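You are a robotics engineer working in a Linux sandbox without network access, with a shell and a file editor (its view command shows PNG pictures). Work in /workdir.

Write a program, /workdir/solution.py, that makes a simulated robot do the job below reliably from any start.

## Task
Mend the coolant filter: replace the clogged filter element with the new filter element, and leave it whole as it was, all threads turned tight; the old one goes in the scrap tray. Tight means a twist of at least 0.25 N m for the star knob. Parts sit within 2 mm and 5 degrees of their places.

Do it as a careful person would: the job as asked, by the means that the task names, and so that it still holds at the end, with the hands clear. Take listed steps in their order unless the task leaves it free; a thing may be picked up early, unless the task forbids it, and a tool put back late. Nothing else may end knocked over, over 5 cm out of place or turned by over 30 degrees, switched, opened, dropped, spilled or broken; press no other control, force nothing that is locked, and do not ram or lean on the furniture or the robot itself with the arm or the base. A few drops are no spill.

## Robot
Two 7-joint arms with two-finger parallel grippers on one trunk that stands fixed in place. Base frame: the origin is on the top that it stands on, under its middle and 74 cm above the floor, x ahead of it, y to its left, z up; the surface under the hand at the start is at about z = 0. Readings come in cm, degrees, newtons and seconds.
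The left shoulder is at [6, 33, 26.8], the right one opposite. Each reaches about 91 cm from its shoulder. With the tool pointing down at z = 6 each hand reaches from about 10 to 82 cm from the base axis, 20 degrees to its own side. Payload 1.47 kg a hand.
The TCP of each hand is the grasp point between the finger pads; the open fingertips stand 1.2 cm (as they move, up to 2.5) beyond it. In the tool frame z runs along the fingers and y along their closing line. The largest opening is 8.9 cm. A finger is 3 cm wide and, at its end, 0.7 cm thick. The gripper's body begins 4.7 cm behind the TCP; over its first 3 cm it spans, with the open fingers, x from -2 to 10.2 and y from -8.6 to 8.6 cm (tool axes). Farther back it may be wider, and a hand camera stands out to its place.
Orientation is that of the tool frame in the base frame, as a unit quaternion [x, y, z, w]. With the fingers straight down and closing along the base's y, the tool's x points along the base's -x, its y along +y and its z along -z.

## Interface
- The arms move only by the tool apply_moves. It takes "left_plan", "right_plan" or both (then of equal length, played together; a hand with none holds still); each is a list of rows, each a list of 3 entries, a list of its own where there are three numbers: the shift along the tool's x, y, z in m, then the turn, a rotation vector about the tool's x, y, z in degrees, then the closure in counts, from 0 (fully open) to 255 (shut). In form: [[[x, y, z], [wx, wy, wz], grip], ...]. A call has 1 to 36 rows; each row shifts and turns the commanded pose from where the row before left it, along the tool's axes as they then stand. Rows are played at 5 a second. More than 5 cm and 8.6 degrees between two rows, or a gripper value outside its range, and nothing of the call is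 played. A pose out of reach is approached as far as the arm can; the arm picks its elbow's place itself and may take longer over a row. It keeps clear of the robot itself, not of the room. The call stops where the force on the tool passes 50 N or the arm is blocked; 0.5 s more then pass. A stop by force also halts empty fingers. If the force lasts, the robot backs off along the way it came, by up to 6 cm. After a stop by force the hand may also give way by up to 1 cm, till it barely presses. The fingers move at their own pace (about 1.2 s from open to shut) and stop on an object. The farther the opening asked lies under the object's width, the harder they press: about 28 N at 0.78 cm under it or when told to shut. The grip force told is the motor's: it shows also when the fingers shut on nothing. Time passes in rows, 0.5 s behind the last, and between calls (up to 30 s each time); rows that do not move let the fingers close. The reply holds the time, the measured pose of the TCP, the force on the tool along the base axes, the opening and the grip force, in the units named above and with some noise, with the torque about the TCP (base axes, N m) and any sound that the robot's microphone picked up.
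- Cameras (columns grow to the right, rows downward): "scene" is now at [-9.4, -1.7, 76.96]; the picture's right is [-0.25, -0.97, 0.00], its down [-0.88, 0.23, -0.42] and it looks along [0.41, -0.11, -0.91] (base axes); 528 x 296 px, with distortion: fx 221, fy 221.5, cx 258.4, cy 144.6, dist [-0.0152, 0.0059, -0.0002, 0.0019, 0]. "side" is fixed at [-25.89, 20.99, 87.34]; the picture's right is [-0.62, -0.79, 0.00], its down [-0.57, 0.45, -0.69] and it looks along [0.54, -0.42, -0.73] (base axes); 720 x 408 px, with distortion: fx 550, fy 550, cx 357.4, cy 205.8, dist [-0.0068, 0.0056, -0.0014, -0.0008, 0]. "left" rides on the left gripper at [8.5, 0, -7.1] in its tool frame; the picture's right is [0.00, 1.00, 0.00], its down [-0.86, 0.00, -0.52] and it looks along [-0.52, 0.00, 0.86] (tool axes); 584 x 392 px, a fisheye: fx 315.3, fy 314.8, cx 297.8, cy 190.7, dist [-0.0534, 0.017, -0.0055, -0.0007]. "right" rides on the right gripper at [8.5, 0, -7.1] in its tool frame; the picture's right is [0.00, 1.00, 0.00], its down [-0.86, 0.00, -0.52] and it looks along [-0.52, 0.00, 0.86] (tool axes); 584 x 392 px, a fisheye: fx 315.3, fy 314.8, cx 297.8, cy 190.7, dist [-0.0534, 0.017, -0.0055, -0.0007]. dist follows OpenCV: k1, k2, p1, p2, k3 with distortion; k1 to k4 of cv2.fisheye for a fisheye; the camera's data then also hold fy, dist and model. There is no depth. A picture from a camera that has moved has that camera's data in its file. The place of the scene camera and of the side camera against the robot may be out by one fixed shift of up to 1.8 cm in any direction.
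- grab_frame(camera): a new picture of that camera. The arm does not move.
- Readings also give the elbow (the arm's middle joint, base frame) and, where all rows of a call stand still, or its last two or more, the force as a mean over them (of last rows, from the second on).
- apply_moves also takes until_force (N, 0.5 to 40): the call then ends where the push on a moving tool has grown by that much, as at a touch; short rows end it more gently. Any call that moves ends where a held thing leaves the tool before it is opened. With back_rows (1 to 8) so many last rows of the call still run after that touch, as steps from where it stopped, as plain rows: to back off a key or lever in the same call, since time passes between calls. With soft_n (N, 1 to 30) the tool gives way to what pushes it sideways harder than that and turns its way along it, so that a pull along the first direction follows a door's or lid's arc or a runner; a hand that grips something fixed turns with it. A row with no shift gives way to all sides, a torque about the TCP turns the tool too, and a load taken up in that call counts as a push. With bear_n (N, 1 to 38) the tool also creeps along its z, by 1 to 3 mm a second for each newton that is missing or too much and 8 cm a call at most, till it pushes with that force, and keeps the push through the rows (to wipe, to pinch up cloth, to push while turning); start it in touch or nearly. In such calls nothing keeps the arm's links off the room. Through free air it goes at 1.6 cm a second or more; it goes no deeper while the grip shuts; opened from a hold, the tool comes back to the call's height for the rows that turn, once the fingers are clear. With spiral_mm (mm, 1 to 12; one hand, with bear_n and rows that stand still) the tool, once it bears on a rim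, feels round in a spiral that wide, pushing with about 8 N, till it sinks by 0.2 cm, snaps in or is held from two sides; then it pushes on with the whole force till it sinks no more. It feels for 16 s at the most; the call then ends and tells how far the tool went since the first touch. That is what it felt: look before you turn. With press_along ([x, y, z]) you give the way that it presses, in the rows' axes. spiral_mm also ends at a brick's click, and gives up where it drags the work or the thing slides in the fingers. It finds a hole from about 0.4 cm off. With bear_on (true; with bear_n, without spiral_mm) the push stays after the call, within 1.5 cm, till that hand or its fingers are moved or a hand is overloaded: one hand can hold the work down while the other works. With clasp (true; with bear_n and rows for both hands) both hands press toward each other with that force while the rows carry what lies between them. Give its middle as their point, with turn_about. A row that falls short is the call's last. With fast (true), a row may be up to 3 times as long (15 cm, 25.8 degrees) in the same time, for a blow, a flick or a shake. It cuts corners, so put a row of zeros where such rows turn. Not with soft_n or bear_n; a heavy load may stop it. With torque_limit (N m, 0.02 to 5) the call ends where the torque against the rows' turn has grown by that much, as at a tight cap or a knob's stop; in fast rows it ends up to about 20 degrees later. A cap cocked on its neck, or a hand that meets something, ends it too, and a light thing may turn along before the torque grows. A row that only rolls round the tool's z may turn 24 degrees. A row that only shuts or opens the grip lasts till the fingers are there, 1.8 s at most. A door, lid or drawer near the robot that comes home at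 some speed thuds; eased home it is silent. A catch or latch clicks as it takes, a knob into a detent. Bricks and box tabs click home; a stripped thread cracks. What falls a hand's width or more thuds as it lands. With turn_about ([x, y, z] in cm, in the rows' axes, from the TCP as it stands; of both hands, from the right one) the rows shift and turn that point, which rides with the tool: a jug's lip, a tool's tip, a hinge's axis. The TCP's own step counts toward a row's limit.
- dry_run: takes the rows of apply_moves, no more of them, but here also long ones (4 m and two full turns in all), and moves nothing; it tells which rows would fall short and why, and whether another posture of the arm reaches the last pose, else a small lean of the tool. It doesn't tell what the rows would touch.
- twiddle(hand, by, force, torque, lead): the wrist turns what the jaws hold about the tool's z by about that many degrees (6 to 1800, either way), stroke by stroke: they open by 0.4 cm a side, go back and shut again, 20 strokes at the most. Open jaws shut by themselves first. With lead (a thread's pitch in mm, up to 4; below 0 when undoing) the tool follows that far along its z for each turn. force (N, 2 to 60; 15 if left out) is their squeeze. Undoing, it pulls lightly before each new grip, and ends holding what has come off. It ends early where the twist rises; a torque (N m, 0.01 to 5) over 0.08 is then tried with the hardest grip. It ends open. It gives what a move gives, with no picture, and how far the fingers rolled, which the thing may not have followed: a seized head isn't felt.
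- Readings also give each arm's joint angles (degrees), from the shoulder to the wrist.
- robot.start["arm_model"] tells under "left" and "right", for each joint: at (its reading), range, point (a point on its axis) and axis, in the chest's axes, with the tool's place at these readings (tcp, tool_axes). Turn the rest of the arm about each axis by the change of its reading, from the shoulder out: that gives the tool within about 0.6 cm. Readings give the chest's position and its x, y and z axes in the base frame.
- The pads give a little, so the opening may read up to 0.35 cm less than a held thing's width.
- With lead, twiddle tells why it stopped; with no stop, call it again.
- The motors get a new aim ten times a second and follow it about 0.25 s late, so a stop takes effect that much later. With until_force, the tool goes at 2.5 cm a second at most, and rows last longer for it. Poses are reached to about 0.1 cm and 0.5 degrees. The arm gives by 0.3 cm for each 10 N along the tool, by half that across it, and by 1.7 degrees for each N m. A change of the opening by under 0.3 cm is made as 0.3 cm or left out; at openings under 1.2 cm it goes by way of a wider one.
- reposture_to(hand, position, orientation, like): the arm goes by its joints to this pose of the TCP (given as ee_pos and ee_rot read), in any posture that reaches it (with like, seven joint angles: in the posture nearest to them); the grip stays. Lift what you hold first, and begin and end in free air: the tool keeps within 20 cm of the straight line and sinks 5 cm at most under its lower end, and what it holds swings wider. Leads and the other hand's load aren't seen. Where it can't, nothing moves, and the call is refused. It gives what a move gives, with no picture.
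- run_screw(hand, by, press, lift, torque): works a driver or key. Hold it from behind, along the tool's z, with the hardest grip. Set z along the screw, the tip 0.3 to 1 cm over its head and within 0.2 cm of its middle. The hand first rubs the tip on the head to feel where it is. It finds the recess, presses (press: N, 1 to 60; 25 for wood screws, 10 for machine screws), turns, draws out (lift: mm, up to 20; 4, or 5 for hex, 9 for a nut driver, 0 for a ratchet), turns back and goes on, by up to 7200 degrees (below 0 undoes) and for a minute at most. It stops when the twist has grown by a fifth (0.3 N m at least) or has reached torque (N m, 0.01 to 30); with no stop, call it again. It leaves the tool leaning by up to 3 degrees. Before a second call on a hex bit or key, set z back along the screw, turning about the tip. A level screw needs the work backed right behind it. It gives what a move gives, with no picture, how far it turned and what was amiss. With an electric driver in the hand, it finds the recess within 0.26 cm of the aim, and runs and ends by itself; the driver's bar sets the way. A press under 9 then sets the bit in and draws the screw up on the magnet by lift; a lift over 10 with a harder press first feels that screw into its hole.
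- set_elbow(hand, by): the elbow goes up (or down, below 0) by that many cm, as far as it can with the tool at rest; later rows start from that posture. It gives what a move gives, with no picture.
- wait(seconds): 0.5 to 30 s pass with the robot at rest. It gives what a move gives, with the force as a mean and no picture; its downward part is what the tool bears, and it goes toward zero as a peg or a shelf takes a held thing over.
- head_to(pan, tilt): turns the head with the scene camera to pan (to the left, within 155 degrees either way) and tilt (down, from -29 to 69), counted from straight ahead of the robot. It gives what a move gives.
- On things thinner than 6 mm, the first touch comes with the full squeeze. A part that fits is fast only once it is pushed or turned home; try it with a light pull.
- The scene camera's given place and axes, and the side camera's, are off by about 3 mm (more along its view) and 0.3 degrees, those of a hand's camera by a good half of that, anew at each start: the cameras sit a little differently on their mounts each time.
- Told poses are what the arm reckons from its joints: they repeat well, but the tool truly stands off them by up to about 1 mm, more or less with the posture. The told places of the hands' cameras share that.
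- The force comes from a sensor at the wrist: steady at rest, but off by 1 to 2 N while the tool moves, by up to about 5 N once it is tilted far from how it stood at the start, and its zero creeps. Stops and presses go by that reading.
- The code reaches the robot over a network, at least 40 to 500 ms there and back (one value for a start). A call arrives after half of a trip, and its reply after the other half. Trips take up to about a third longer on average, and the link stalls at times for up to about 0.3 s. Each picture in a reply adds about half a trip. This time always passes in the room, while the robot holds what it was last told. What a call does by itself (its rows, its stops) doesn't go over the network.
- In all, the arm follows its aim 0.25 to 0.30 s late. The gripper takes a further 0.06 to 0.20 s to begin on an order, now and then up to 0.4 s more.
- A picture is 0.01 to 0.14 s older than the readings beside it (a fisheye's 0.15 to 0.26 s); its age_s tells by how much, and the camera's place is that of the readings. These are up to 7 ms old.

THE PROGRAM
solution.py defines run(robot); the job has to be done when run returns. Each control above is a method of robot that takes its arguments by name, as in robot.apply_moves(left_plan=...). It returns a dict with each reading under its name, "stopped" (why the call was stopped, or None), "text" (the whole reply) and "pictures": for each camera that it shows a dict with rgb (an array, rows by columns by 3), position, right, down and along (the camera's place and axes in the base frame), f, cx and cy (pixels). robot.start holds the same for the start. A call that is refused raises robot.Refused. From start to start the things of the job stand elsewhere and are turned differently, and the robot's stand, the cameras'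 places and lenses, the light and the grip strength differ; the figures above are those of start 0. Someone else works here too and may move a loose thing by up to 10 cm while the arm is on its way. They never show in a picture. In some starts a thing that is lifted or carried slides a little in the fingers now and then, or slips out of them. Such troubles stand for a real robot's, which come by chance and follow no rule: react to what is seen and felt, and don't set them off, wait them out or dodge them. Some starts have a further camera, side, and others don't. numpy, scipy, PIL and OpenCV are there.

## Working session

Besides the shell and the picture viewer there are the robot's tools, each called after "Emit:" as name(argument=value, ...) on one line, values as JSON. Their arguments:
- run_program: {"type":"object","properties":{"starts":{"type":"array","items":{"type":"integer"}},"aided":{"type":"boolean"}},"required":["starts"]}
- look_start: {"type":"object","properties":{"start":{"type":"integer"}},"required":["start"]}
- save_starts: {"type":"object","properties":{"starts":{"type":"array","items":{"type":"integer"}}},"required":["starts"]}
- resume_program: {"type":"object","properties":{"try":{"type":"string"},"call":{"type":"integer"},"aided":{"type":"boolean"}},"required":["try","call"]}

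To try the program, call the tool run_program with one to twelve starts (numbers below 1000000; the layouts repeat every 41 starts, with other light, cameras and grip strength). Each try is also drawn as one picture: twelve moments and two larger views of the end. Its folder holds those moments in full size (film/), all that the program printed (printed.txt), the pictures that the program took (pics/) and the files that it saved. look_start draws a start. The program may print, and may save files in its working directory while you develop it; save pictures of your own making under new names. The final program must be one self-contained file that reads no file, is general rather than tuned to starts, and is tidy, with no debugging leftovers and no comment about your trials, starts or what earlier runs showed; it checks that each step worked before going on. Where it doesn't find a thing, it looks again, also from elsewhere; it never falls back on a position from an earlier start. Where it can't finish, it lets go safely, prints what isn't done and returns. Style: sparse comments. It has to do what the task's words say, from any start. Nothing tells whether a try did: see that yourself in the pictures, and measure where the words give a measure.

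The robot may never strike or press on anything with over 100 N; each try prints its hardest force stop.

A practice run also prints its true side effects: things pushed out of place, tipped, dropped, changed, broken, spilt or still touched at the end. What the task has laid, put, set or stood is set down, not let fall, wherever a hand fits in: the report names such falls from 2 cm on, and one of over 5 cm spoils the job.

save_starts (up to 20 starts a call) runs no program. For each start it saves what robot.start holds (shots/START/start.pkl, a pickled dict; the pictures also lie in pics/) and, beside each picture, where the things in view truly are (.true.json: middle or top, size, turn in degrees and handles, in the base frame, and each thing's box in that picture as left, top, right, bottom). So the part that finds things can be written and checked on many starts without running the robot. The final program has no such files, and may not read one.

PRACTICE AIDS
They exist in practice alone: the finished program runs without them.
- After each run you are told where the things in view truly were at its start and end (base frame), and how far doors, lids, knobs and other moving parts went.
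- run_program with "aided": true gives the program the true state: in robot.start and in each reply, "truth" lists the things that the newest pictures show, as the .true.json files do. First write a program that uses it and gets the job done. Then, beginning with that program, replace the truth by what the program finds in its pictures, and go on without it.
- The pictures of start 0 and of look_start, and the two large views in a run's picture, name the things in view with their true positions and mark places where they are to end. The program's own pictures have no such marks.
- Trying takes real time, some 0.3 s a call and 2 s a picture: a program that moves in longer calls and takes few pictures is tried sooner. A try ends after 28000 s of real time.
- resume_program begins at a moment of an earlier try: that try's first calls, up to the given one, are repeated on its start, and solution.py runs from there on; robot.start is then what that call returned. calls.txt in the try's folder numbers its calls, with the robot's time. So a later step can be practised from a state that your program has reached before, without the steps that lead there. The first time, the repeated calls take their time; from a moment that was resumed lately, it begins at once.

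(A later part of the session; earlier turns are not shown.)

```bash
cd /workdir && cat src/a_head.py src/c_arm.py && sed -n 1,460p src/d_job.py
```

```text
"""Replace the element of the coolant filter. Lengths are in cm, angles in degrees."""
from contextlib import suppress
from dataclasses import dataclass
from functools import lru_cache, partial
from itertools import product

import cv2
import numpy as np
from scipy.spatial import ConvexHull
from scipy.spatial.transform import Rotation

UP = np.array([0.0, 0.0, 1.0])


class Trouble(Exception):
    """A step has not worked."""


def unit(v):
    return v / np.maximum(np.linalg.norm(v, axis=-1, keepdims=True), 1e-9)


def wrap(angle):
    return (angle + 180) % 360 - 180


def heading(v):
    return np.degrees(np.arctan2(v[1], v[0]))


def toward(angle):
    angle = np.radians(angle)
    return np.stack([np.cos(angle), np.sin(angle), np.zeros_like(angle)], -1)


def between(a, b):
    return np.degrees(np.arccos(np.clip(np.dot(a, b), -1, 1)))


def at_height(point, z):
    return np.array([point[0], point[1], z], float)


def apart(a, b):
    return np.hypot(a[0] - b[0], a[1] - b[1])


def attitude(yaw, lean=0.0):
    """Fingers down and the hand's camera toward yaw; a positive lean lifts the camera's side."""
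    return Rotation.from_euler('ZXY', [yaw, 180, lean], degrees=True)


# ---------------------------------------------------------------- moving

MAX_OPEN = 8.9
UPPER_ARM, FOREARM, WRIST_OFFSET, HAND_LENGTH = 29.8, 35.1, 7.6, 24.7
FOLDED, REACH = 22, 62.5    # from the shoulder to the wrist, with some play left in the elbow
ELBOW_GAP = 14              # from the elbow's middle to a wall


def finger_reach(width):
    return np.interp(width, [0, 2.3, 3.3, 4.4, 5.4, 6.8, 8.9], [2.4, 2.5, 2.42, 2.32, 2.21, 1.91, 1.2])


def counts(width):
    return int(np.clip(round((MAX_OPEN - width) / 0.0349), 0, 255))


class Arm:
    """One arm. Its twist is the hand's yaw against the line from the shoulder, which the last joint has to make."""

    def __init__(self, robot, side):
        self.robot, self.side, self.state = robot, side, robot.start
        self.sign = 1 if side == 'left' else -1
        self.shoulder = np.add(robot.start['arm_model'][side]['point'][0], robot.start['chest position'])
        self.base = at_height(self.shoulder, 0)
        self.closure, self.stopped = 0, ''
        self.camera_error = np.zeros(6)
        self.beyond = lambda points: -np.inf        # how far points lie beyond the room that it has

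    def read(self, name):
        return self.state[f'{self.side}_{name}']

    @property
    def pos(self):
        return np.array(self.read('ee_pos'), float)

    @property
    def rot(self):
        return Rotation.from_quat(self.read('ee_rot'))

    @property
    def width(self):
        return self.read('gripper_width')

    def bearing(self, point):
        return heading(point - self.base)

    @property
    def twist(self):
        return self.polar(self.pos, self.rot)[3]

    def polar(self, pos, rot):
        yaw, fingers = heading(rot.apply([0, 1, 0])) + 90, rot.apply(UP)
        lean = np.degrees(np.arctan2(fingers @ toward(yaw), -fingers[2]))
        return np.array([apart(pos, self.base), self.bearing(pos), pos[2], wrap(yaw - self.bearing(pos)), lean])

    def links(self, pos, rot):
        """About where the raised elbow and the wrist are at this pose, counted from the shoulder."""
        fingers = rot.apply(UP)
        flange = pos - HAND_LENGTH * fingers - self.shoulder
        wrist = flange - WRIST_OFFSET * unit(flange - (flange @ fingers) * fingers)
        span = np.linalg.norm(wrist)
        bend = np.arccos(np.clip((UPPER_ARM ** 2 + span ** 2 - FOREARM ** 2) / (2 * UPPER_ARM * span), -1, 1))
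        rise = np.arcsin(wrist[2] / span) + bend
        return UPPER_ARM * (np.cos(rise) * toward(heading(wrist)) + np.sin(rise) * UP), wrist

    def overhang(self, pos=None, rot=None):
        """How much nearer than it should the elbow is to a wall, at this pose or else as it stands."""
        elbow = np.array(self.read('elbow')) if pos is None else self.shoulder + self.links(pos, rot)[0]
        return self.beyond(elbow) + ELBOW_GAP

    def strain(self, pos, rot):
        """How badly the arm would be stretched or folded, its wrist straightened or its elbow stand out."""
        elbow, wrist = self.links(pos, rot)
        span, across, fingers = np.linalg.norm(wrist), toward(heading(wrist) + 90), rot.apply(UP)
        sideways = abs(fingers @ across)
        bent = fingers @ Rotation.from_rotvec(102.5 * across, degrees=True).apply(unit(wrist - elbow))
        return 2 * max(span - REACH, 0) + 3 * max(FOLDED - span, 0) + 60 * max(0.3 - bent - 0.35 * sideways, 0) \
            + 4 * sideways ** 2 + 2.5 * max(self.overhang(pos, rot) + 5 * sideways, 0)

    def forearm_points(self, pos, rot):
        elbow, wrist = self.links(pos, rot)
        ball = 5 * np.vstack([np.eye(3), -np.eye(3)])
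        return np.vstack([self.shoulder + wrist + share * (elbow - wrist) + ball for share in np.arange(0, 0.8, 0.15)])

    def eased(self, pos, rot):
        """The pose drawn in or pushed out as far as the arm's reach and the elbow's room need."""
        wrist = self.links(pos, rot)[1]
        outward = toward(heading(wrist))
        spare = np.sqrt(max(REACH ** 2 - wrist[2] ** 2, 0)) - np.hypot(*wrist[:2])
        shifts = (s for s in np.arange(0, min(spare, 30)) if self.overhang(pos + s * outward, rot) <= 0)
        return pos + next(shifts, min(spare, 0)) * outward, rot

    def aloft(self, pos, height):
        """A point above this one, off the mast and the other arm."""
        for middle, gap in ((np.zeros(3), 15), (self.base * [1, -1, 1], 22)):
            pos = pos + max(gap - apart(pos, middle), 0) * toward(heading(pos - middle))
        return at_height(pos, max(pos[2], height))

    def route(self, pos, rot, height, twist='during'):
        """Poses that go up, swing round the shoulder with the fingers down, and come down again.

        The wrist turns before, during or after the swing.
        """
        first, last = self.polar(self.pos, self.rot), self.polar(pos, rot)
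        up = np.r_[self.polar(self.aloft(self.pos, height), rot)[:3], first[3], 0]
        over = np.r_[self.polar(self.aloft(pos, height), rot)[:3], last[3], 0]
        twisting = np.arange(5) == 3
        corner = {'before': np.where(twisting, over, up), 'during': up, 'after': np.where(twisting, up, over)}[twist]
        poses = []
        for start, end in zip((first, up, corner, over), (up, corner, over, last)):
            steps = int(np.ceil(np.max(abs(end - start) / [10, 12, 10, 30, 12]) - 0.03))
            for radius, bearing, z, turn, lean in np.linspace(start, end, steps + 1)[1:]:
                poses.append(self.eased(self.base + radius * toward(bearing) + z * UP, attitude(bearing + turn, lean)))
        return poses[:-1] + [(pos, rot)]

    def rows(self, poses, step=4.0, turn=8.0):
        pos, rot = self.pos, self.rot
        rows = []
        for goal, goal_rot in poses:
            spin = (rot.inv() * goal_rot).as_rotvec(degrees=True)
            if np.linalg.norm(goal - pos) < 0.015 and np.linalg.norm(spin) < 0.1:
                continue
            n = int(np.ceil(max(np.linalg.norm(goal - pos) / step, np.linalg.norm(spin) / turn)))
            for _ in range(n):
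                rows.append([(rot.inv().apply(goal - pos) / n / 100).tolist(), (spin / n).tolist(), self.closure])
                rot = rot * Rotation.from_rotvec(spin / n, degrees=True)
            pos = goal
        return rows

    def still(self, n):
        return [[[0, 0, 0], [0, 0, 0], self.closure]] * n

    def roll(self, angle, step=23.5, follow_thread=True):
        """Rows that turn the hand about the fingers; a positive angle drives a right-hand thread in."""
        n = int(np.ceil(abs(angle) / step))
        return [[[0, 0, follow_thread * PITCH * angle / 360 / n / 100], [0, 0, angle / n], self.closure]] * n

    def play(self, rows, **options):
        """True if all rows were played to their end."""
        for i in range(0, len(rows), 36):
            self.state = self.robot.apply_moves(**{f'{self.side}_plan': rows[i:i + 36]}, **options)
            self.stopped = self.state['stopped'] or ''
            if 'left the tool' in self.stopped:
                self.state = self.robot.wait(seconds=2)
            if self.stopped or 'out of reach' in self.state['text']:
                return False
        return True

    def can_follow(self, poses):
        rows = self.rows(poses, step=400, turn=360)
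        return not rows or 'fall short' not in self.robot.dry_run(**{f'{self.side}_plan': rows[:36]})['text']

    def attempt(self, poses, step=4.0):
        """True if the last pose was reached. Halts to see to the elbow where the hand leans or room is short."""
        leg = []
        for pos, rot in poses[:-1]:
            leg.append((pos, rot))
            if between(rot.apply(UP), -UP) > 5 or self.overhang(pos, rot) > -3:
                allowed = max(self.overhang(), 2.5) + 0.3
                arrived, leg = self.play(self.rows(leg, step)), []
                self.raise_elbow()
                if not arrived or self.overhang() > allowed:
                    return False
        return self.play(self.rows(leg + poses[-1:], step) + self.still(2))

    def follow(self, poses, step=4.0):
        if not self.attempt(poses, step):
            raise Trouble(self.stopped.split(';')[0] or f'the {self.side} arm could not go on')

    def trim(self, pos, rot):
        for _ in range(3):
            if np.linalg.norm(self.pos - pos) < 0.035 and (self.rot.inv() * rot).magnitude() < 0.005:
                return
            self.follow([(pos, rot)])

    def feel(self, pos, rot, force=4.5):
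        """Move to the pose; True if something was touched before it."""
        return not self.play(self.rows([(pos, rot)], step=0.5), until_force=force)

    def grip(self, width):
        if self.closure != counts(width):
            self.closure = counts(width)
            self.play(self.still(1))

    def raise_elbow(self):
        outward = toward(heading(self.links(self.pos, self.rot)[1]) + 90 * self.sign)
        astray = (self.read('elbow') - self.shoulder) @ outward
        if abs(astray) > 10 or (astray > 2 and self.overhang() > -4):
            self.state = self.robot.set_elbow(hand=self.side, by=20)

    def is_contorted(self):
        joints = self.read('joint angles')
        return max(abs(joints[2]), abs(joints[4])) > 100 or joints[5] < 0

    def rise(self, height):
        pos = self.aloft(self.pos, height)
        return self.attempt(self.route(*self.eased(pos, attitude(self.bearing(pos) + self.twist)), height)) \
            or self.attempt([(self.aloft(self.pos, height), self.rot)])

    def reposture(self, pos, twist):
        """Go to the point in the usual posture, elbow up; if need be, that is taken somewhere nearer first."""
        if not self.rise(38) and self.pos[2] < 22:
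            raise Trouble(f'the {self.side} arm cannot rise')
        nearby = [self.base + 48 * toward(self.bearing(self.pos) + turn) + 40 * UP for turn in (0, -30, 30)]
        for place, turn in product([pos] + nearby, dict.fromkeys((twist, 0, -120, 120))):
            bearing = self.bearing(place)
            with suppress(self.robot.Refused):
                self.state = self.robot.reposture_to(
                    hand=self.side, position=place.tolist(), orientation=attitude(bearing + turn).as_quat().tolist(),
                    like=[float(a) for a in (-self.sign * bearing, -10, 0, 85, 0, 105, self.sign * turn)])
                break
        self.raise_elbow()
        if apart(self.pos, pos) > 2:
            self.attempt(self.route(pos, attitude(self.bearing(pos) + twist), pos[2]))

@lru_cache(maxsize=None)
def hand_points(width):
    """Points that fill the hand and the wrist, in the tool frame."""
    boxes = finger_boxes(width) + (((-3, 3), (0, 5.5), (-17, -7.7)), ((-4, 4), (0, 4), (-33, -17)),
                                   ((6.7, 10.2), (0, 1.8), (-9.5, -4.8)), ((3, 7), (0, 0), (-14, -9.5)),
                                   ((-6, -3), (0, 2.5), (-16, -9)))
    steps = [2.1 if z[0] > -10 else 4 for _, _, z in boxes]
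    grids = [np.meshgrid(*(np.linspace(a, b, int(np.ceil((b - a) / step)) + 1) for a, b in box))
             for box, step in zip(boxes, steps)]
    points = np.vstack([np.stack(grid, -1).reshape(-1, 3) for grid in grids])
    return np.vstack([points, points * [1, -1, 1]])


class Space:
    """Where nothing stands: a point is free if a camera has seen the bench through it or under it."""
    LEVELS = np.array([0, 3.5, 7, 11, 16, 22])
    MARGINS = np.array([0.5, 1.5, 1.5, 1.5, 2.5, 2.5])
    WEIGHTS = np.array([0.5, 0.8, 1.5, 2, 2, 2])
    TALLEST = 28

    def __init__(self):
        self.cells = plane_grid((25, 0), 100, 1.0, 0)
        self.free = np.zeros((len(self.LEVELS),) + self.cells.shape[:2], bool)
        self.free[1:] = (self.cells[..., 0] < 14) & (abs(self.cells[..., 1]) < 42)      # the robot's own place
        self.room = self.edges = None

    def distance(self, point):
        return np.linalg.norm((self.cells - point)[..., :2], axis=-1)

    def add_view(self, view):
        bench = cv2.erode(view.maps['bench' if view.eye[2] > 35 else 'bare'] * view.clear, np.ones((3, 3)))
        distance = self.distance(view.eye)
        for k, z in enumerate(self.LEVELS):
            seen_through = view.sample(bench, view.project(self.cells + z * UP)) > 0.7
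            self.free[k:] |= seen_through & (distance < 2 * (view.eye[2] - z))
        self.room = self.edges = None

    def exempt(self, middle, radius, level):
        """Leave out a thing that is known."""
        self.free[level:] |= self.distance(middle) < radius
        self.room = None

    def beyond(self, points):
        """How far the points reach beyond the bench, as far as it has been seen; a wall may stand there."""
        if self.edges is None:
            disc = cv2.getStructuringElement(cv2.MORPH_ELLIPSE, (5, 5))
            seen = self.cells[cv2.morphologyEx(self.free[0].astype(np.uint8), cv2.MORPH_OPEN, disc) > 0]
            self.edges = ConvexHull(np.vstack([seen[:, :2], list(product((-35, 6), (-47, 47)))])).equations
        return np.max(points[..., :2] @ self.edges[:, :2].T + self.edges[:, 2]) - 0.5

    def clearance(self):
        """For each level the distance from each cell to the nearest thing, below zero inside it."""
        if self.room is None:
            disc = cv2.getStructuringElement(cv2.MORPH_ELLIPSE, (9, 9))
            masks = [self.free[0].astype(np.uint8)]
            masks += [cv2.morphologyEx(free.astype(np.uint8), cv2.MORPH_OPEN, disc) for free in self.free[1:]]
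            to_border = partial(cv2.distanceTransform, distanceType=cv2.DIST_L2, maskSize=5)
            self.room = np.array([to_border(mask) - to_border(1 - mask) for mask in masks])
        return self.room

    def is_open(self, place):
        """Whether the place lies in the open, and not behind something tall."""
        return self.clash(at_height(place, 12)[None]) < 9
< truncated lines 331-450 >
...s])
        depths = np.array([thing.depth(points) for thing in self.things(but)])
        own = np.array([block.depth(hand) for block in self.body()])
        inmost = min(np.hypot(*arm.links(*pose)[1][:2]) for pose in poses) + WRIST_OFFSET
        return sum((self.space.clash(points),
                    30 * max(-points[:, 2].min(), 0),
                    40 * max(arm.beyond(points) + 0.5, 0) ** 2,
                    np.sum(2 * depths ** 2 + 30 * np.maximum(depths - 0.8, 0)),
                    np.sum(0.6 * own + 10 * np.maximum(own - 1.3, 0)),
                    max(arm.strain(*pose) for pose in poses),
                    0.25 * max(np.clip(apart(self.axis, arm.base), 33, 38) - inmost, 0)))

    def ways(self, pos, rot):
        """Routes to the pose, the clearest first."""
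        arm, hang = self.arm, 2.6
        if apart(pos, arm.pos) < 1.5 and (rot * arm.rot.inv()).magnitude() < 0.1:
            return [[(pos, rot)]]
        if self.load:
            hull = hull_points(self.load.part, self.load.pose)
            askew = abs(slant(self.load.pose.axis)) > 10
            hang = max(hang, np.linalg.norm(hull, axis=1).max() if askew else hull[:, 2].max())
        heights = max(thing.top for thing in self.things()) + 1 + hang, Space.TALLEST + hang
        ways = [arm.route(pos, rot, height, twist) for height in heights for twist in ('during', 'before', 'after')]
        costs = [self.clash(way[:-1] or way, arm.width) + 0.4 * i for i, way in enumerate(ways)]
        return [ways[i] for i in np.argsort(costs)]

    def travel(self, pos, rot):
        self.arm.raise_elbow()
        way = next(filter(self.arm.can_follow, self.ways(pos, rot)), None)
        if way is None:
            raise Trouble('the arm finds no way')
        self.arm.follow(way)

    def choose(self, moves, but=None, tries=40, limit=np.inf):
        """The best of the moves that the arm can make, or None."""
        self.arm.raise_elbow()
        for move in moves:
            move.cost += self.clash([(move.pos, move.rot), (move.hover, move.rot)], move.gap, but)
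            move.cost += 10 * sum(move.is_like(other) for other in self.spoilt_moves)
        for _ in range(tries):
            move = min(moves, key=lambda m: m.cost, default=None)
            if move is None or move.cost >= limit:
                return None
            move.way = self.ways(move.hover, move.rot)[0]
            if self.arm.can_follow(move.way + [(move.pos, move.rot)]):
                return move
            for other in moves:
                other.cost += 0.5 * move.is_like(other)
            move.cost = np.inf
        return None

    def survey(self, centre, height, twists=(-120, 0, 120)):
        """Views all round from above a place, or from as near it as the arm works well."""
        arm, views = self.arm, []
        usual = apart(self.axis, arm.base)
        reach = np.clip(apart(centre, arm.base), min(usual, 42), max(usual, 56))
        centre = arm.base + reach * toward(arm.bearing(centre))
        places = [at_height(centre + share * (self.axis - centre), height) for share in (0, 0.4, 1)]
        for twist in sorted(twists, key=lambda t: t * -np.sign(arm.twist + 0.01)):
            moves = [Move(apart(p, centre) / 4, p, attitude(arm.bearing(p) + twist), p, arm.width) for p in places]
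            move = self.choose(moves)
            if move and arm.attempt(move.way):
                views.append(self.look_past_load())
        return views

    def lookouts(self, first):
        ring = [self.axis + 18 * toward(self.arm.bearing(self.axis) + a) for a in (90, -90, 0, 180)]
        return [first] + [p for p in [self.axis] + ring if apart(p, first) > 8]

    # ---- finding the filter

    def choose_arm(self, place):
        arm, idle = self.arms if apart(place, self.arms[0].base) < 64 else self.arms[::-1]
        if arm is not self.arm:
            idle.reposture(idle.base + (54 * toward(-135) if idle.side == 'right' else 40 * toward(0)) + 40 * UP, 0)
            arm.reposture(at_height(place, 36), 120 * np.sign(arm.twist + 0.01))
            self.arm = arm

    def filter_guesses(self):
        arms = {arm.side: arm for arm in self.arms}
        views = [View(picture, arms.get(name)) for name, picture in self.robot.start['pictures'].items()]
        left, right = self.arms
        gaze = 30 * toward(self.robot.start['head pan, tilt'][0])
        stations = [arm.base + 42 * toward(a) for arm, a in ((left, left.bearing(gaze)), (left, -20), (right, -20))]
        for station in [None] + stations:
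            if station is not None:
                self.axis = station
                self.choose_arm(station)
                views = self.survey(station, 38)
            found = search(FILTER, views, np.array([30.0, 0, 0]), 75, floor=FILTER.seat, count=8)
            yield from (pose for score, pose in found[:2] if score > 0.3)

    def find_filter(self):
        """Find the rod, and with the same views the error of the hand's camera."""
        for guess in self.filter_guesses():
            if not any(22 < apart(guess.foot, arm.base) < 66 for arm in self.arms):
                continue
            self.axis = at_height(guess.foot, 0)
            self.choose_arm(self.axis)
            views = self.survey(self.axis, 34)
            found = search(FILTER, views, self.axis, 10, floor=FILTER.seat)
            if not found or found[0][0] < 0.45:
                continue
            pose = found[0][1]
            self.axis = at_height(pose.foot, 0)
            self.space.exempt(self.axis, 8.5, 1)
            close = views + self.survey(self.axis, 22)
            for reaches in ((10, 8, 6, 4), (3, 3, 2, 2)):
                pose, _ = settle(FILTER, close, pose, (1, 1, 0.01), (0.01, 0.01), calibrate=self.arm, reaches=reaches)
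            pose, quality = refine(FILTER, close, pose, (1, 1, 0.01), (0.01, 0.01, 15), self.arm, (3, 2, 2))
            if quality > 0.45:
                self.axis = at_height(pose.foot, 0)
                self.where = {p: standing(at_height(self.axis, p.seat)) for p in (OLD, RETAINER, BOWL, COLLAR, KNOB)}
                self.base = find_base(close, self.axis)
                self.arm.beyond = self.space.beyond
                return views
            self.arm.camera_error = np.zeros(6)
        raise Missing('the filter')

    # ---- finding the loose things

    def seek_tray(self, views):
        for centre in self.lookouts(self.tray.middle if self.tray else self.axis):
            tray = find_tray(views, self.axis, 55) if views else None
            if tray:
                self.tray = tray
                return self.space.exempt(tray.middle, 9, 1)
            views = self.survey(centre, 32)
        raise Missing('the scrap tray')

    def floors(self, place):
        """Heights of what a thing may lie on there."""
        under = [(TRAY_FLOOR, self.tray)] * (self.tray is not None) + [(block.top, block) for block in self.base[:2]]
        return {0.0} | {z for z, thing in under if thing.distance(place) < 0.8}

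    def candidates(self, part, views, centre, radius):
        regions = [(0.0, centre, radius), (TRAY_FLOOR, self.tray.middle, 8),
                   (PLATE_TOP, self.axis, 8), (BLOCK_TOP, self.axis, 5.5)]
        found = []
        for floor, middle, extent in regions[:3 if part.tall else 4]:
            if radius < 10:
                middle, extent = centre, radius * (floor in self.floors(centre))
            if extent:
                found += [f for f in search(part, views, middle, extent, part.rests, floor, 8 if extent > 10 else 4)
                          if floor in self.floors(f[1].at(part.height / 2))]
        others = [Block(pose.at(p.height / 2), 0, p.radius) for p, pose in self.where.items()
                  if p is not part and part is not BOWL and p not in self.unsure and not self.is_on_rod(pose)]
        others += [Block(self.axis, 0, 3 + part.radius if part.tall else 2.2)] + self.body()

        def is_plausible(score, pose):
            middle = pose.at(part.height / 2)
            return score > 0.25 and self.space.is_open(middle) and all(b.distance(middle) > 0 for b in others)

        return sorted((f for f in found if is_plausible(*f)), key=lambda f: -f[0])

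    def on_rod(self, part, views):
        """The part's pose if it is on the rod, at whatever height."""
        heights = np.arange(part.seat, min(part.seat + 4.5, ROD_TOP + 0.2), 0.25)
        poses = [standing(at_height(self.axis, z)) for z in heights]
        score, guess = max(((likeness(part, views, p), p) for p in poses), key=lambda f: f[0])
        for play, tilt in ((0.04, 0.01), (0.25, 3)):
            pose, quality = settle(part, views, guess, (play, play, 0.4), (tilt, tilt))
            if score > 0.4 and quality > 0.4:
                return standing(at_height(self.axis, pose.foot[2] if pose.foot[2] > part.seat + 0.35 else part.seat))
        return None

    @staticmethod
    def measure(part, views, guess):
        level = guess.level
        doubts = ((0.5, 0.5, 0.02), (0.01, 0.01)) if level else ((0.25, 0.25, 0.25), (5, 5))
        pose, quality = settle(part, views, guess, *doubts)
        score = likeness(part, views, pose)
        good = score > 0.4 and quality > 0.35 and level == pose.level
        return good * (score + 0.5 * quality), pose

    def inspect(self, part, place, far_views):
        """Look at a place closely from up to three sides; how sure it is that the part is there, and its pose."""
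        views, yaws = [], []
        for _ in range(3):
            moves = []
            for twist in TWISTS[::2]:
                yaw = self.arm.bearing(place) + twist
                if all(abs(wrap(yaw - other)) > 75 for other in yaws):
                    for away in (-10, -5, 1, 7, 13):
                        pos = at_height(place + away * toward(yaw), 20)
                        cost = abs(away - 0.7 * part.height) / 4 + abs(twist - self.arm.twist) / 200 - abs(twist) / 150
                        moves.append(Move(cost, pos, attitude(yaw), pos, self.arm.width))
            move = self.choose(moves, tries=6, limit=4.5)
            if move is None or not self.arm.attempt(move.way):
                break
            views.append(self.look())
            yaws.append(heading(move.rot.apply([1, 0, 0])))
        views += far_views * (len(views) < 2)
        fits = [self.measure(part, views, pose) for _, pose in self.candidates(part, views, place, 4)[:5]]
        return max(fits, key=lambda f: f[0], default=(0, None))

    def seek(self, part):
        """Look for a part, first where it was last, then all over the bench."""
        self.arm.grip(MAX_OPEN)
        last = self.where[part].at(part.height / 2) if part in self.where else self.axis
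        tried, best = [], (0, None)
        for centre in self.lookouts(last):
            views = self.survey(centre, 30)
            pose = self.on_rod(part, views) if views and apart(centre, self.axis) < 12 else None
            if pose:
                return self.note(part, pose)
            found = [(score, guess.at(part.height / 2)) for score, guess in self.candidates(part, views, centre, 45)]
            places = []
            for _, place in sorted(found, key=lambda f: apart(f[1], last) / 150 - f[0]):
                if all(apart(place, other) > 3 for other in tried + places):
                    places.append(place)
            for place in places[:2]:
                tried.append(place)
                best = max(best, self.inspect(part, place, views), key=lambda f: f[0])
                if best[0] > 0.9:
                    return self.note(part, best[1])
        if best[0] < 0.65:
            raise Missing(f'the {part.name}')
        self.note(part, best[1])

    def confirm(self, part):
        """Measure the part from where the hand is; False if it is not as and about where it should be."""
        views, known = [self.look()], self.where[part]
        if self.is_on_rod(known):
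            pose = self.on_rod(part, views)
        else:
            score, pose = (0, known) if known.level else self.measure(part, views, known)
            if score < 0.8:
                floor = known.foot[2] - part.sag(known.tilt)
                rest = min(part.rests + (180,), key=lambda r: abs(r - known.tilt))
                found = search(part, views, known.at(part.height / 2), 3, (rest,), floor)
                fit = self.measure(part, views, found[0][1] if found else known)
                score, pose = max((score, pose), fit, key=lambda f: f[0])
            middle = pose.at(part.height / 2)
            sight = middle - views[0].eye
            too_low = (known.at(part.height / 2) - middle)[2]
            pose = Pose(pose.foot + sight * too_low / sight[2], pose.rot) if score else None
        if pose is None:
            self.unsure.add(part)
        else:
            self.note(part, pose)
        return pose is not None

    # ---- taking hold

    def grasps(self, part, pose):
        bearing, tilt = self.arm.bearing(pose.foot), pose.tilt
        if self.is_on_rod(pose):
            ways = [(-STROKE / 2 if part is KNOB else 0, 0, 0, 0)]
        elif pose.level:
            ways = product(TWISTS, [0], [0, 15, -15, 30, -30, 45, 60], [0] if part.tall else [0, -0.7, 0.7])
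        else:
            ways = product(wrap(heading(pose.axis) - bearing + np.array([0, 180])), [0, -18, 18],
                           [-32, -20, 0, 15, 30, 45, 60] + [lean for lean in (tilt, -tilt) if -33 < lean < 60],
                           np.array([0, -0.7, 0.7]) * (1 + part.tall))
        floor = pose.foot[2] - part.sag(tilt)
        for twist, skew, lean, offset in ways:
            rot = attitude(bearing + twist + skew, lean)
            side, fingers = rot.apply([1, 0, 0]), rot.apply(UP)
            askew = slant(attitude(bearing + twist, lean).inv().apply(pose.axis))
            if abs(askew) < 3:
                pos, gap, width = pose.at(part.hold + PAD), part.gap, part.width
            else:
                point = pose.at(part.height / 2)
                if part.tall and pose.level:
                    point = at_height(point, floor + part.hold)
                pos, width = point - fingers, max(2 * part.radius - 0.05, part.width)
                gap = min(max(part.gap, width + 1.6 + abs(skew) / 18), MAX_OPEN)
            pos = pos + offset * toward(bearing + twist)
            short = floor + 0.1 - (pos[2] + finger_reach(width) * fingers[2] - 1.5 * abs(side[2]))
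            if short > 0 and abs(askew) >= 3 and lean:
                slide = min(1.0, short / abs(side[2]))
                pos, short = pos + slide * np.sign(lean) * side, short - slide * abs(side[2])
            pos = pos + max(short, 0) * fingers / fingers[2]
            cost = abs(twist) / 100 + abs(lean) / 30 + abs(skew) / 3 + 4 * bool(offset) + 3 * (abs(askew) >= 3) \
                + abs(askew) / 15 + abs(askew - np.clip(askew, *LEAN_RANGE)) / 7 + rest_after(part, askew) / 5
            hover = pos - 5.5 * fingers
```

```bash
cd /workdir && sed -n 460,901p src/d_job.py
```

```text
            hover = pos - 5.5 * fingers
            hover[2] = max(hover[2], (ROD_TOP + 4) * self.is_on_rod(pose))
            if abs(twist + skew) < 165 and not (offset and abs(lean) > 20):
                yield Move(cost, pos, rot, hover, gap, width)

    def draw_out(self, part, grasp):
        """If the open hand has no room for this grasp, draw the part into the open under the shut fingers."""
        arm, pose = self.arm, self.where[part]
        hindrance = self.clash([(grasp.pos, grasp.rot)], grasp.gap, part) if grasp else 150
        if hindrance < 20 or self.is_on_rod(pose) or (grasp and part.tall and pose.level):
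            return False
        top = at_height(pose.at(part.height / 2), hull_points(part, pose)[:, 2].max())
        cost, _ = self.spot_costs(part)
        ways = toward(np.arange(0, 360, 20))
        way = min(ways, key=lambda w: cost[self.space.index(top + np.outer([3, 6, 9], w))].sum())
        moves = []
        for twist, lean in product(TWISTS, range(-30, 61, 15)):
            rot = attitude(arm.bearing(top) + twist, lean)
            pos = top - 0.3 * part.radius * way - rot.apply([-1.5 * np.sign(lean), 0, finger_reach(0)])
            moves.append(Move(abs(lean) / 20 + abs(twist) / 100, pos, rot, pos + 4 * UP, 0))
        move = self.choose(moves, part, limit=hindrance / 2)
        if move is None:
            return False
        self.unsure.add(part)
        self.spoilt_moves.append(move)
        arm.grip(0)
        arm.follow(move.way)
        if arm.feel(move.pos - 0.6 * top[2] * UP, move.rot, 3):
            down = arm.rot.inv().apply(-UP).tolist()
            arm.play(arm.rows([(arm.pos + 4.5 * way, arm.rot)], step=0.6), bear_n=4, press_along=down)
        arm.attempt([(at_height(arm.pos, move.hover[2]), arm.rot)])
        return True

    def approach(self, part):
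        """Bring the open hand over the part; the move that takes it, and how far the part lies off its plan."""
        arm, planned = self.arm, None
        for attempt in range(6):
            if part in self.unsure or part not in self.where:
                self.seek(part)
            found_again = planned is not None and np.linalg.norm(planned.foot - self.where[part].foot) < 0.5
            planned = self.where[part]
            move = self.choose(list(self.grasps(part, planned)), part, limit=150)
            if attempt < 3 and self.draw_out(part, move):
                continue
            if move is None:
                self.unsure.add(part)
                raise Trouble(f'the {part.name} is out of reach')
            self.spoilt_moves.append(move)      # until it has worked
            arm.grip(move.gap)
            arm.follow(move.way)
            if self.confirm(part) or found_again:
                shift = self.where[part].at(part.height / 2) - planned.at(part.height / 2)
                if np.linalg.norm(shift) < 0.8 and between(self.where[part].axis, planned.axis) < 15:
                    return move, shift
                self.spoilt_moves.pop()
        raise Trouble(f'the {part.name} is not where it seemed to be')

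    def grasp(self, part):
        arm = self.arm
        move, shift = self.approach(part)
        pose, pos, fingers = self.where[part], move.pos + shift, move.rot.apply(UP)
        if self.is_on_rod(pose):
            arm.raise_elbow()
        arm.follow([(move.hover + shift, move.rot)])
        if arm.feel(pos, move.rot, 5.5):
            if np.linalg.norm(arm.pos - pos) > 0.4:
                self.let_be(part, move.gap, 'the fingers met something')
            pos = pos + ((arm.pos - pos) @ fingers - 0.25) * fingers
        arm.trim(pos, move.rot)
        arm.grip(0)
        if abs(arm.width - move.width) > (0.35 if pose.level else 0.55):
            self.let_be(part, move.gap, 'the fingers did not close on it')
        self.note_load(part, pose, move.gap)
        self.spoilt_moves.pop()

    def let_be(self, part, gap, why):
        self.release(gap)
        self.confirm(part)
        raise Trouble(f'{part.name}: {why}')

    def note_load(self, part, pose, gap):
        taken = Pose(self.arm.pos, self.arm.rot).inv() * pose
        along = slant(taken.axis)
        rot = Rotation.from_euler('y', 180 - along, degrees=True)
        taken = Pose(taken.at(part.height / 2) * [1, 0, 1] - rot.apply(part.height / 2 * UP), rot)
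        seen, quality = self.in_hand(part, self.look(), taken)
        agrees = np.linalg.norm(seen.at(part.height / 2) - taken.at(part.height / 2)) < 0.7
        if quality > 0.4 and pose.level and not agrees:
            self.let_be(part, gap, 'it sits badly in the fingers')
        if part is KNOB:
            taken.foot[1] = np.clip(seen.at(part.hold)[1], -0.12, 0.12)
        self.load = Load(part, self.arm.width, taken, taken, seen if quality > 0.3 and agrees else taken)

    @staticmethod
    def in_hand(part, view, guess):
        """The held part's pose in the tool frame, and how well it fits."""
        doubts = (0.3, 0.1, 0.3), (0.7, 5)
        pose, quality = settle(part, [view], view.tool * guess, *doubts)
        if quality > 0.55 and not part.tall:
            return view.tool.inv() * pose, quality
        patch = Patch(view, part, (view.tool * guess).at(part.height / 2), 0.5 * part.radius + 1.2, 56)
        pivot = guess.at(part.hold)
        slid = [view.tool * Pose(pivot + turn.apply(guess.foot - pivot) + [x, 0, z], turn * guess.rot)
                for turn in Rotation.from_euler('y', np.arange(-24, 25, 8)[:, None], degrees=True)
                for x in (-0.6, -0.3, 0, 0.3, 0.6) for z in (-0.3, 0, 0.3, 0.6, 0.9, 1.3)]
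        starts = sorted(slid, key=lambda p: -patch.score(p)[0])[:4]
        starts += [view.tool * Pose(guess.foot + z * UP, guess.rot) for z in (0.4, 0.8)]
        other, other_quality = max((settle(part, [view], start, *doubts) for start in starts), key=lambda f: f[1])
        if other_quality > quality + 0.08:
            pose, quality = other, other_quality
        return view.tool.inv() * pose, quality

    def holding(self):
        return self.load is not None and self.arm.width > 0.6

    def check_load(self):
        """Allow for a slide in the fingers; gives the view of what lies beyond the load."""
        load = self.load
        if not self.holding():
            raise Trouble(f'the {load.part.name} slipped out')
        view = self.look()
        seen, quality = self.in_hand(load.part, view, load.seen)
        middle = load.part.height / 2
        shift = (seen.at(middle) - load.seen.at(middle)) * [1, 0, 1]
        sight = unit(seen.at(middle) - (view.tool.inv() * standing(view.eye)).foot)
        turn = wrap(slant(seen.axis) - slant(load.seen.axis))
        load.sure = quality > 0.3 and abs(self.arm.width - load.width) < 0.3
        load.pose = load.taken
        if load.sure and (np.linalg.norm(shift - 0.7 * (shift @ sight) * sight) > 0.22 or abs(turn) > 4):
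            rot = Rotation.from_euler('y', -turn * (abs(turn) > 2), degrees=True) * load.taken.rot
            load.pose = Pose(load.taken.at(middle) + shift - rot.apply(middle * UP), rot)
        return self.look_past_load(view)

    def lift(self):
        arm, part = self.arm, self.load.part
        pose = Pose(arm.pos, arm.rot) * self.load.pose
        if self.is_on_rod(pose):
            arm.follow([(arm.pos + max(ROD_TOP + 1 - pose.foot[2], 0.5) * UP, arm.rot)], step=1.5)
        else:
            arm.attempt([(arm.pos - 4 * arm.rot.apply(UP), arm.rot)], step=2.0)

    def release(self, gap):
        arm = self.arm
        arm.grip(gap)
        self.load = None
        goal = arm.pos - 5.5 * arm.rot.apply(UP)
        if apart(arm.pos, self.axis) < 2:
            goal[2] = max(goal[2], ROD_TOP + 4)
        arm.attempt([(goal, arm.rot)], step=2.5)

    def take(self, part):
        self.grasp(part)
        if part is KNOB and self.is_on_rod(self.where[part]):
            self.unscrew()
        self.lift()

    # ---- setting down

    def spot_costs(self, part, leaning=False):
        """For each cell of the bench how bad a place it is for the part, and the room round it."""
        cells, distance = self.space.cells, self.space.distance
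        room, wide_room = self.space.clearance()[[0, 3]]
        for thing in self.things(part) + self.body() + [Block(spot, 0, 2) for spot in self.spoilt_spots]:
            room = np.minimum(room, thing.distance(cells) - 3 * (thing.top > 7))
        reach = distance(self.arm.base)
        least, berth = (48, 24) if leaning else (np.clip(apart(self.axis, self.arm.base), 33, 42), 15)
        cost = 0.3 * distance(self.axis) + 2 * np.maximum(7 - room, 0) + 0.5 * np.maximum(14 - wide_room, 0) \
            + np.maximum(12 - cells[..., 0], 0) + 2 * np.maximum(reach - 56, 0) + 1.2 * np.maximum(least - reach, 0)
        cost += sum(0.7 * np.maximum(berth - block.distance(cells), 0) for block in self.body())
        if part.tall and part is not NEW:
            cost += 0.8 * np.maximum(20 - distance(self.where[NEW].foot), 0)
        return cost, room

    def free_spots(self, part):
        cost, room = self.spot_costs(part, leaning=abs(slant(self.load.pose.axis)) > 20)
        cost[room < part.radius + 2] = np.inf
        for _ in range(6):
            best = np.unravel_index(cost.argmin(), cost.shape)
            if np.isfinite(cost[best]):
                yield cost[best], self.space.cells[best]
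                cost[self.space.distance(self.space.cells[best]) < 6] = np.inf

    def landings(self, places, leeway=(0,)):
        """Moves that set the load on one of the places, as nearly upright as the wrist allows."""
        part, held = self.load.part, self.load.pose
        askew = slant(held.axis)
        rest = rest_after(part, askew)
        lean = np.clip(askew - np.sign(askew) * rest, *LEAN_RANGE)
        for (cost, place), twist, extra in product(places, TWISTS, leeway):
            rot = attitude(self.arm.bearing(place) + twist, lean + extra)
            lowest = min(rot.apply(hull_points(part, held))[:, 2].min(),
                         rot.apply(hand_points(round(self.arm.width, 1)))[:, 2].min())
            pos = place - at_height(rot.apply(held.at(part.height / 2)), lowest)
            if rest and part is not OLD:        # it has to be taken again, from its top
                yaw = heading(rot.apply(held.axis))
                cost += self.clash([(place + 3.5 * UP, attitude(yaw, -32))], part.gap) \
                    + max(abs(wrap(yaw - self.arm.bearing(place))) - 140, 0)
            yield Move(cost + abs(twist) / 100 + abs(extra) / 3, pos, rot, pos + 7 * UP, self.load.width + 2)

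    def lower_onto(self, colour, places, leeway=(0,)):
        """Set the load down on one of the places; False if that is not free and of this colour."""
        arm, part = self.arm, self.load.part
        move = self.choose(list(self.landings(places, leeway)), limit=200)
        if move is None:
            raise Trouble(f'no place for the {part.name} is in reach')
        landed = move.pos + move.rot.apply(self.load.pose.at(part.height / 2))
        place = min((p for _, p in places), key=lambda p: apart(p, landed))
        arm.follow(move.way)
        planned = self.load.pose
        view = self.check_load()
        disc = plane_grid(place, part.radius + 1.5, 0.4, place[2])
        inside = np.linalg.norm(disc - place, axis=-1) < part.radius + 1.5
        fit, clear = (values[inside] for values in view.plan_view([colour], disc))
        if clear.sum() > 8 and (fit > 0.4).sum() < 0.88 * (clear > 0.4).sum():
            self.spoilt_spots.append(place)
            return False
        if self.load.pose is not planned:
            move = min(self.landings([(0, place)], leeway), key=lambda m: (m.rot * move.rot.inv()).magnitude())
        arm.follow([(move.pos + (1.2 if self.load.sure else 3) * UP, move.rot)], step=2.5)
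        if not arm.feel(move.pos - 1.2 * UP, move.rot, 4) and not arm.feel(move.pos - 2.5 * UP, move.rot, 4):
            raise Trouble(f'the {part.name} did not touch down')
        if not self.holding():
            raise Trouble(f'the {part.name} slipped out')
        pose = Pose(arm.pos, arm.rot) * self.load.pose
        rest = min(part.rests, key=lambda r: abs(r - pose.tilt))
        self.where[part] = resting(part, at_height(pose.at(part.height / 2), place[2]), rest, heading(pose.axis))
        turned_up = abs(slant(self.load.pose.axis)) > 35 and rest == 0 and part is BOWL
        self.release(min(max(part.gap, self.load.width + 1.6), MAX_OPEN))
        if self.confirm(part) and turned_up:
            self.unsure.add(part)
        return True

    def set_down(self):
        for _ in range(4):
            if self.lower_onto('bench', list(self.free_spots(self.load.part))):
                return
        raise Trouble('there is no free place on the bench')

    def scrap(self):
        for _ in range(3):
            middle = self.tray.middle
            places = [(0, middle)] + [(2, middle + 2.2 * toward(a)) for a in range(0, 360, 60)]
            places = [(cost + max(22 - apart(p, self.arm.base), 0), p) for cost, p in places]
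            if self.lower_onto('red', places, leeway=(0, -15, 15, -30)):
                return
            self.seek_tray(self.survey(middle, 30))
        raise Trouble('the tray is not where it seemed to be')

    # ---- the rod and its thread

    def fit(self):
        arm, part = self.arm, self.load.part
        if not self.load.is_square():
            return self.set_down()
        yaw = arm.bearing(self.axis) + (3 * LOBE if part is KNOB else 0)
        hole = part.height if part is BOWL else 0

        def above(foot_height):
            rot = attitude(yaw, slant(self.load.pose.axis))
            return at_height(self.axis, foot_height + hole) - rot.apply(self.load.pose.at(hole)), rot

        self.travel(*above(ROD_TOP + 1.2))
        arm.raise_elbow()
        self.check_load()
        if not self.load.is_square():
            return self.set_down()
        arm.trim(*above(ROD_TOP + 0.5))
        pos, rot = above(part.seat)
        arm.feel(pos - 0.6 * UP, rot, 6)
        if part is KNOB:
            self.screw_on()
        else:
            for _ in range(3):
                if arm.pos[2] - pos[2] < 0.3 or not self.holding():
                    break
                arm.play(arm.still(10), bear_n=8, spiral_mm=4)
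                arm.feel(at_height(arm.pos, pos[2] - 0.6), arm.rot, 6)
            if not self.holding() or arm.pos[2] - pos[2] + part.seat > ROD_TOP - 0.4:
                raise Trouble(f'the {part.name} did not go onto the rod')
        self.where[part] = standing(at_height(self.axis, part.seat))
        self.release(part.gap)
        self.confirm(part)

    def is_loose(self):
        """Pull lightly at the knob."""
        arm = self.arm
        before = arm.pos[2]
        arm.play([[[0, 0, -0.0025], [0, 0, 0], arm.closure]] + arm.still(3))
        loose = arm.pos[2] - before > 0.16
        if not loose:
            arm.play([[[0, 0, 0.0025], [0, 0, 0], arm.closure]])
        return loose

    def new_grip(self, twist):
        """Let go of the knob and take it again near this twist, a whole number of lobes on."""
        arm = self.arm
        turn = LOBE * round((arm.twist - twist) / LOBE)
        arm.closure = counts(KNOB.gap)
        if not arm.play(arm.still(3) + arm.roll(turn, follow_thread=False) if turn else arm.still(3)):
            raise Trouble('the hand could not turn back round the knob')
        arm.grip(0)
        if abs(arm.width - KNOB.width) > 0.35:
            self.let_be(KNOB, KNOB.gap, 'it is not between the fingers')

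    def unscrew(self):
        arm, load, start = self.arm, self.load, self.arm.pos[2]
        self.load = None
        for stroke in range(16):
            if stroke:
                self.new_grip(-STROKE / 2)
            arm.play(arm.roll(-STROKE) + arm.still(2))
            if self.is_loose():
                risen = standing(self.where[KNOB].foot + (arm.pos[2] - start) * UP)
                self.load = load
                return self.note_load(KNOB, risen, KNOB.gap)
        self.let_be(KNOB, KNOB.gap, 'it does not come off')

    def screw_on(self):
        arm = self.arm
        arm.play(arm.roll(6 * LOBE, follow_thread=False) + arm.still(2), bear_n=5)
        arm.play([[[0, 0, -0.001], [0, 0, 0], arm.closure]] + arm.still(2))
        if not self.holding() or self.is_loose():
            raise Trouble('the knob did not take the thread')
        self.load = None
        self.where[KNOB] = standing(at_height(self.axis, KNOB.seat))
        self.knob_torque = 0.0
        for _ in range(16):
            self.new_grip(STROKE / 2)
            arm.play(arm.roll(STROKE), torque_limit=SNUG)
            if 'torque' in arm.stopped and self.tighten():
                return
        self.let_be(KNOB, KNOB.gap, 'it does not get tight')

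    def tighten(self):
        """Turn the knob on in small steps till it twice stands a firm twist at rest; in motion it reads too high."""
        arm, readings = self.arm, [0.0]
        self.new_grip(LOBE)
        for _ in range(22):
            arm.play(arm.roll(3, step=1.5) + arm.still(3))
            readings.append(arm.read('ft_torque')[2])
            self.knob_torque = sorted(readings)[-2]
            if self.knob_torque > FIRM:
                break
        return self.knob_torque > TIGHT

    # ---- the steps

    def is_seated(self, part):
        pose = self.where[part]
        return self.is_on_rod(pose) and pose.foot[2] == part.seat and (part is not KNOB or self.knob_torque > TIGHT)

    def is_aside(self, part):
        return apart(self.where[part].at(part.height / 2), self.axis) > 7

    def is_scrapped(self, part):
        return self.tray.distance(self.where[part].at(part.height / 2)) < -1

    def recover(self, stuck=False):
        """After a mishap: note what is lost, free the arm, and set down what is still held."""
        if self.holding():
            self.lift()
        elif self.load:
            self.where[self.load.part] = standing(at_height(self.arm.pos, 0))
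            self.unsure.add(self.load.part)
            self.load = None
        if stuck or self.arm.is_contorted():
            self.arm.reposture(at_height(self.axis, 36), 0)
        if self.load:
            self.set_down()

    def step(self, part, put, done):
        mishaps, deadline = 0, self.arm.state['time'] + PATIENCE
        while mishaps < 8 and self.arm.state['time'] < deadline:
            try:
                self.recover(stuck=mishaps > 1)
                if part in self.unsure or part not in self.where:
                    self.seek(part)
                    if done == self.is_scrapped:
                        self.seek_tray(self.survey(self.tray.middle, 30))
                if done(part):
                    return
                self.take(part)
                put()
                mishaps = 0
            except (Trouble, self.robot.Refused) as trouble:
                print(f'Trying again: {trouble}')
                mishaps += 1
        raise Trouble(f'the {part.name} could not be brought to its place')

    def steps(self):
        yield 'find the filter, the tray and the new element', self.look_round
        for part in (KNOB, COLLAR, BOWL, RETAINER):
            yield f'take off the {part.name}', partial(self.step, part, self.set_down, self.is_aside)
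        yield 'put the clogged element in the tray', partial(self.step, OLD, self.scrap, self.is_scrapped)
        for part in (NEW, RETAINER, BOWL, COLLAR, KNOB):
            yield f'fit the {part.name}', partial(self.step, part, self.fit, self.is_seated)
        yield 'check that the clogged element is in the tray', self.check_tray

    def look_round(self):
        views = self.find_filter()
        self.seek_tray(views)
        found = [pose for score, pose in search(NEW, views, self.axis, 45, count=10)
                 if score > 0.47 and apart(pose.foot, self.axis) > 4]
        if found:
            self.note(NEW, found[0])
        else:
            self.seek(NEW)

    def check_tray(self):
        views = self.survey(self.tray.middle, 30)
        self.seek_tray(views)
        found = search(OLD, views, self.where[OLD].at(OLD.height / 2), 1.5, OLD.rests, TRAY_FLOOR)
        if not found or found[0][0] < 0.35 or not self.is_scrapped(OLD):
            self.unsure.add(OLD)
            self.step(OLD, self.scrap, self.is_scrapped)

    def withdraw(self):
        """Set down what is still held and lift the hand clear."""
        arm = self.arm
        for stuck in (False, True):
            if self.holding():
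                with suppress(Trouble, self.robot.Refused):
                    self.recover(stuck)
        if self.holding():
            arm.feel(at_height(arm.pos, 0), arm.rot)
            self.release(MAX_OPEN)
        arm.rise(30)


def run(robot):
    job = Job(robot)
    steps = list(job.steps())
    try:
        while steps:
            steps[0][1]()
            steps.pop(0)
        print(f'The filter has its new element, and the knob is tight at {job.knob_torque:.2f} N m.')
    except (Trouble, Missing, robot.Refused) as problem:
        print(f'Stopped: {"cannot find " * isinstance(problem, Missing)}{problem}')
        print('Not done: ' + '; '.join(name for name, _ in steps))
    if job.arm:
        job.withdraw()
```

```bash
cd /workdir && sed -n 55,190p src/d_job.py
```

```text
            disc = cv2.getStructuringElement(cv2.MORPH_ELLIPSE, (9, 9))
            masks = [self.free[0].astype(np.uint8)]
            masks += [cv2.morphologyEx(free.astype(np.uint8), cv2.MORPH_OPEN, disc) for free in self.free[1:]]
            to_border = partial(cv2.distanceTransform, distanceType=cv2.DIST_L2, maskSize=5)
            self.room = np.array([to_border(mask) - to_border(1 - mask) for mask in masks])
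        return self.room

    def is_open(self, place):
        """Whether the place lies in the open, and not behind something tall."""
        return self.clash(at_height(place, 12)[None]) < 9

    def index(self, points):
        return tuple(np.clip(np.round(points - self.cells[0, 0]).astype(int), 0, len(self.cells) - 1).T[:2])

    def clash(self, points):
        level = np.maximum(np.searchsorted(self.LEVELS, points[:, 2] - 0.5) - 1, 0)
        depth = np.maximum(self.MARGINS[level] - self.clearance()[(level, *self.index(points))], 0)
        cost = self.WEIGHTS[level] * depth + (level > 1) * depth ** 2 / 2
        cost = np.where(points[:, 2] > self.TALLEST, 0.02 * depth, cost)
        return cost.max() + 0.01 * cost.sum()


def slant(axis):
    """Angle of an axis in the tool frame, from straight up the fingers toward the camera."""
    return np.degrees(np.arctan2(axis[0], -axis[2]))


def rest_after(part, askew):
    """The tilt at which a part comes to rest if it is set down from this slant in the fingers."""
    left_over = abs(askew - np.clip(askew, *LEAN_RANGE))
    return min([rest for rest in part.rests if rest > left_over - 17] + [180])


# ---------------------------------------------------------------- the job

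LEAN_RANGE = -30, 60
TWISTS = range(-135, 136, 15)
STROKE = 5 * LOBE
SNUG, TIGHT, FIRM = 0.2, 0.28, 0.33     # N m
PATIENCE = 900                          # seconds for one step


class Missing(Exception):
    """A thing is nowhere to be seen."""


@dataclass
class Move:
    """A pose to work at, the pose to come to it from, and how bad a choice it is."""
    cost: float
    pos: np.ndarray
    rot: Rotation
    hover: np.ndarray
    gap: float
    width: float = 0.0
    way: list = None

    def is_like(self, other):
        return np.linalg.norm(self.pos - other.pos) < 2 and (self.rot * other.rot.inv()).magnitude() < 0.4


@dataclass
class Load:
    part: Part
    width: float
    pose: Pose              # in the tool frame, as it is believed to be
    taken: Pose             # in the tool frame, as it was taken
    seen: Pose              # in the tool frame, as the camera then showed it
    sure: bool = True

    def is_square(self):
        """Whether it sits well enough in the fingers to go onto the rod."""
        held, taken = (pose.at(self.part.hold) for pose in (self.pose, self.taken))
        deep_enough = held[2] - taken[2] < self.part.height / 4 + 0.15
        return self.sure and deep_enough and abs(slant(self.pose.axis)) < 6 and abs(held[0]) < 0.5


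class Job:
    def __init__(self, robot):
        self.robot = robot
        self.arms = [Arm(robot, side) for side in ('left', 'right')]
        self.arm = self.axis = self.tray = self.load = None
        self.base = []
        self.where, self.unsure = {}, set()
        self.spoilt_spots, self.spoilt_moves = [], []
        self.space = Space()
        self.knob_torque = 0.0

    # ---- what stands where

    def look(self):
        side = self.arm.side
        view = View(self.robot.grab_frame(camera=side)['pictures'][side], self.arm)
        self.space.add_view(view)
        return view

    def look_past_load(self, view=None):
        view = view or self.look()
        if self.load:
            view.hide(hull_points(self.load.part, self.load.pose, 0.3))
        return view

    def is_on_rod(self, pose):
        return apart(pose.foot, self.axis) < 1 and pose.tilt < 10

    def note(self, part, pose):
        self.where[part] = pose
        self.unsure.discard(part)
        middle = pose.at(part.height / 2)
        if self.floors(middle) == {0.0}:
            self.space.exempt(middle, part.radius + 1, 0)

    def things(self, but=None):
        """The filter, the tray and the parts that are known."""
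        things = [Block(self.axis, ROD_TOP, 0.6)] + self.base + [self.tray] * (self.tray is not None)
        for part, pose in self.where.items():
            if part is not but and not (self.load and self.load.part is part):
                top, middle = hull_points(part, pose)[:, 2].max(), pose.at(part.height / 2)
                lying = Block(middle, top, 0, (part.height / 2, part.radius), heading(pose.axis))
                things.append(lying if part.tall and pose.tilt > 30 else Block(middle, top, part.radius))
        return things

    def body(self):
        return [Block(np.zeros(3), 80, 4)] + [Block(arm.base, 35, 6) for arm in self.arms]

    def clash(self, poses, gap, but=None):
        """How badly the arm would meet things at these poses; the robot keeps clear of itself anyway."""
        arm = self.arm
        hand = np.vstack([pos + rot.apply(hand_points(round(gap, 1))) for pos, rot in poses])
        points = np.vstack([hand] + [arm.forearm_points(*pose) for pose in poses])
        depths = np.array([thing.depth(points) for thing in self.things(but)])
        own = np.array([block.depth(hand) for block in self.body()])
        inmost = min(np.hypot(*arm.links(*pose)[1][:2]) for pose in poses) + WRIST_OFFSET
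        return sum((self.space.clash(points),
                    30 * max(-points[:, 2].min(), 0),
                    40 * max(arm.beyond(points) + 0.5, 0) ** 2,
```

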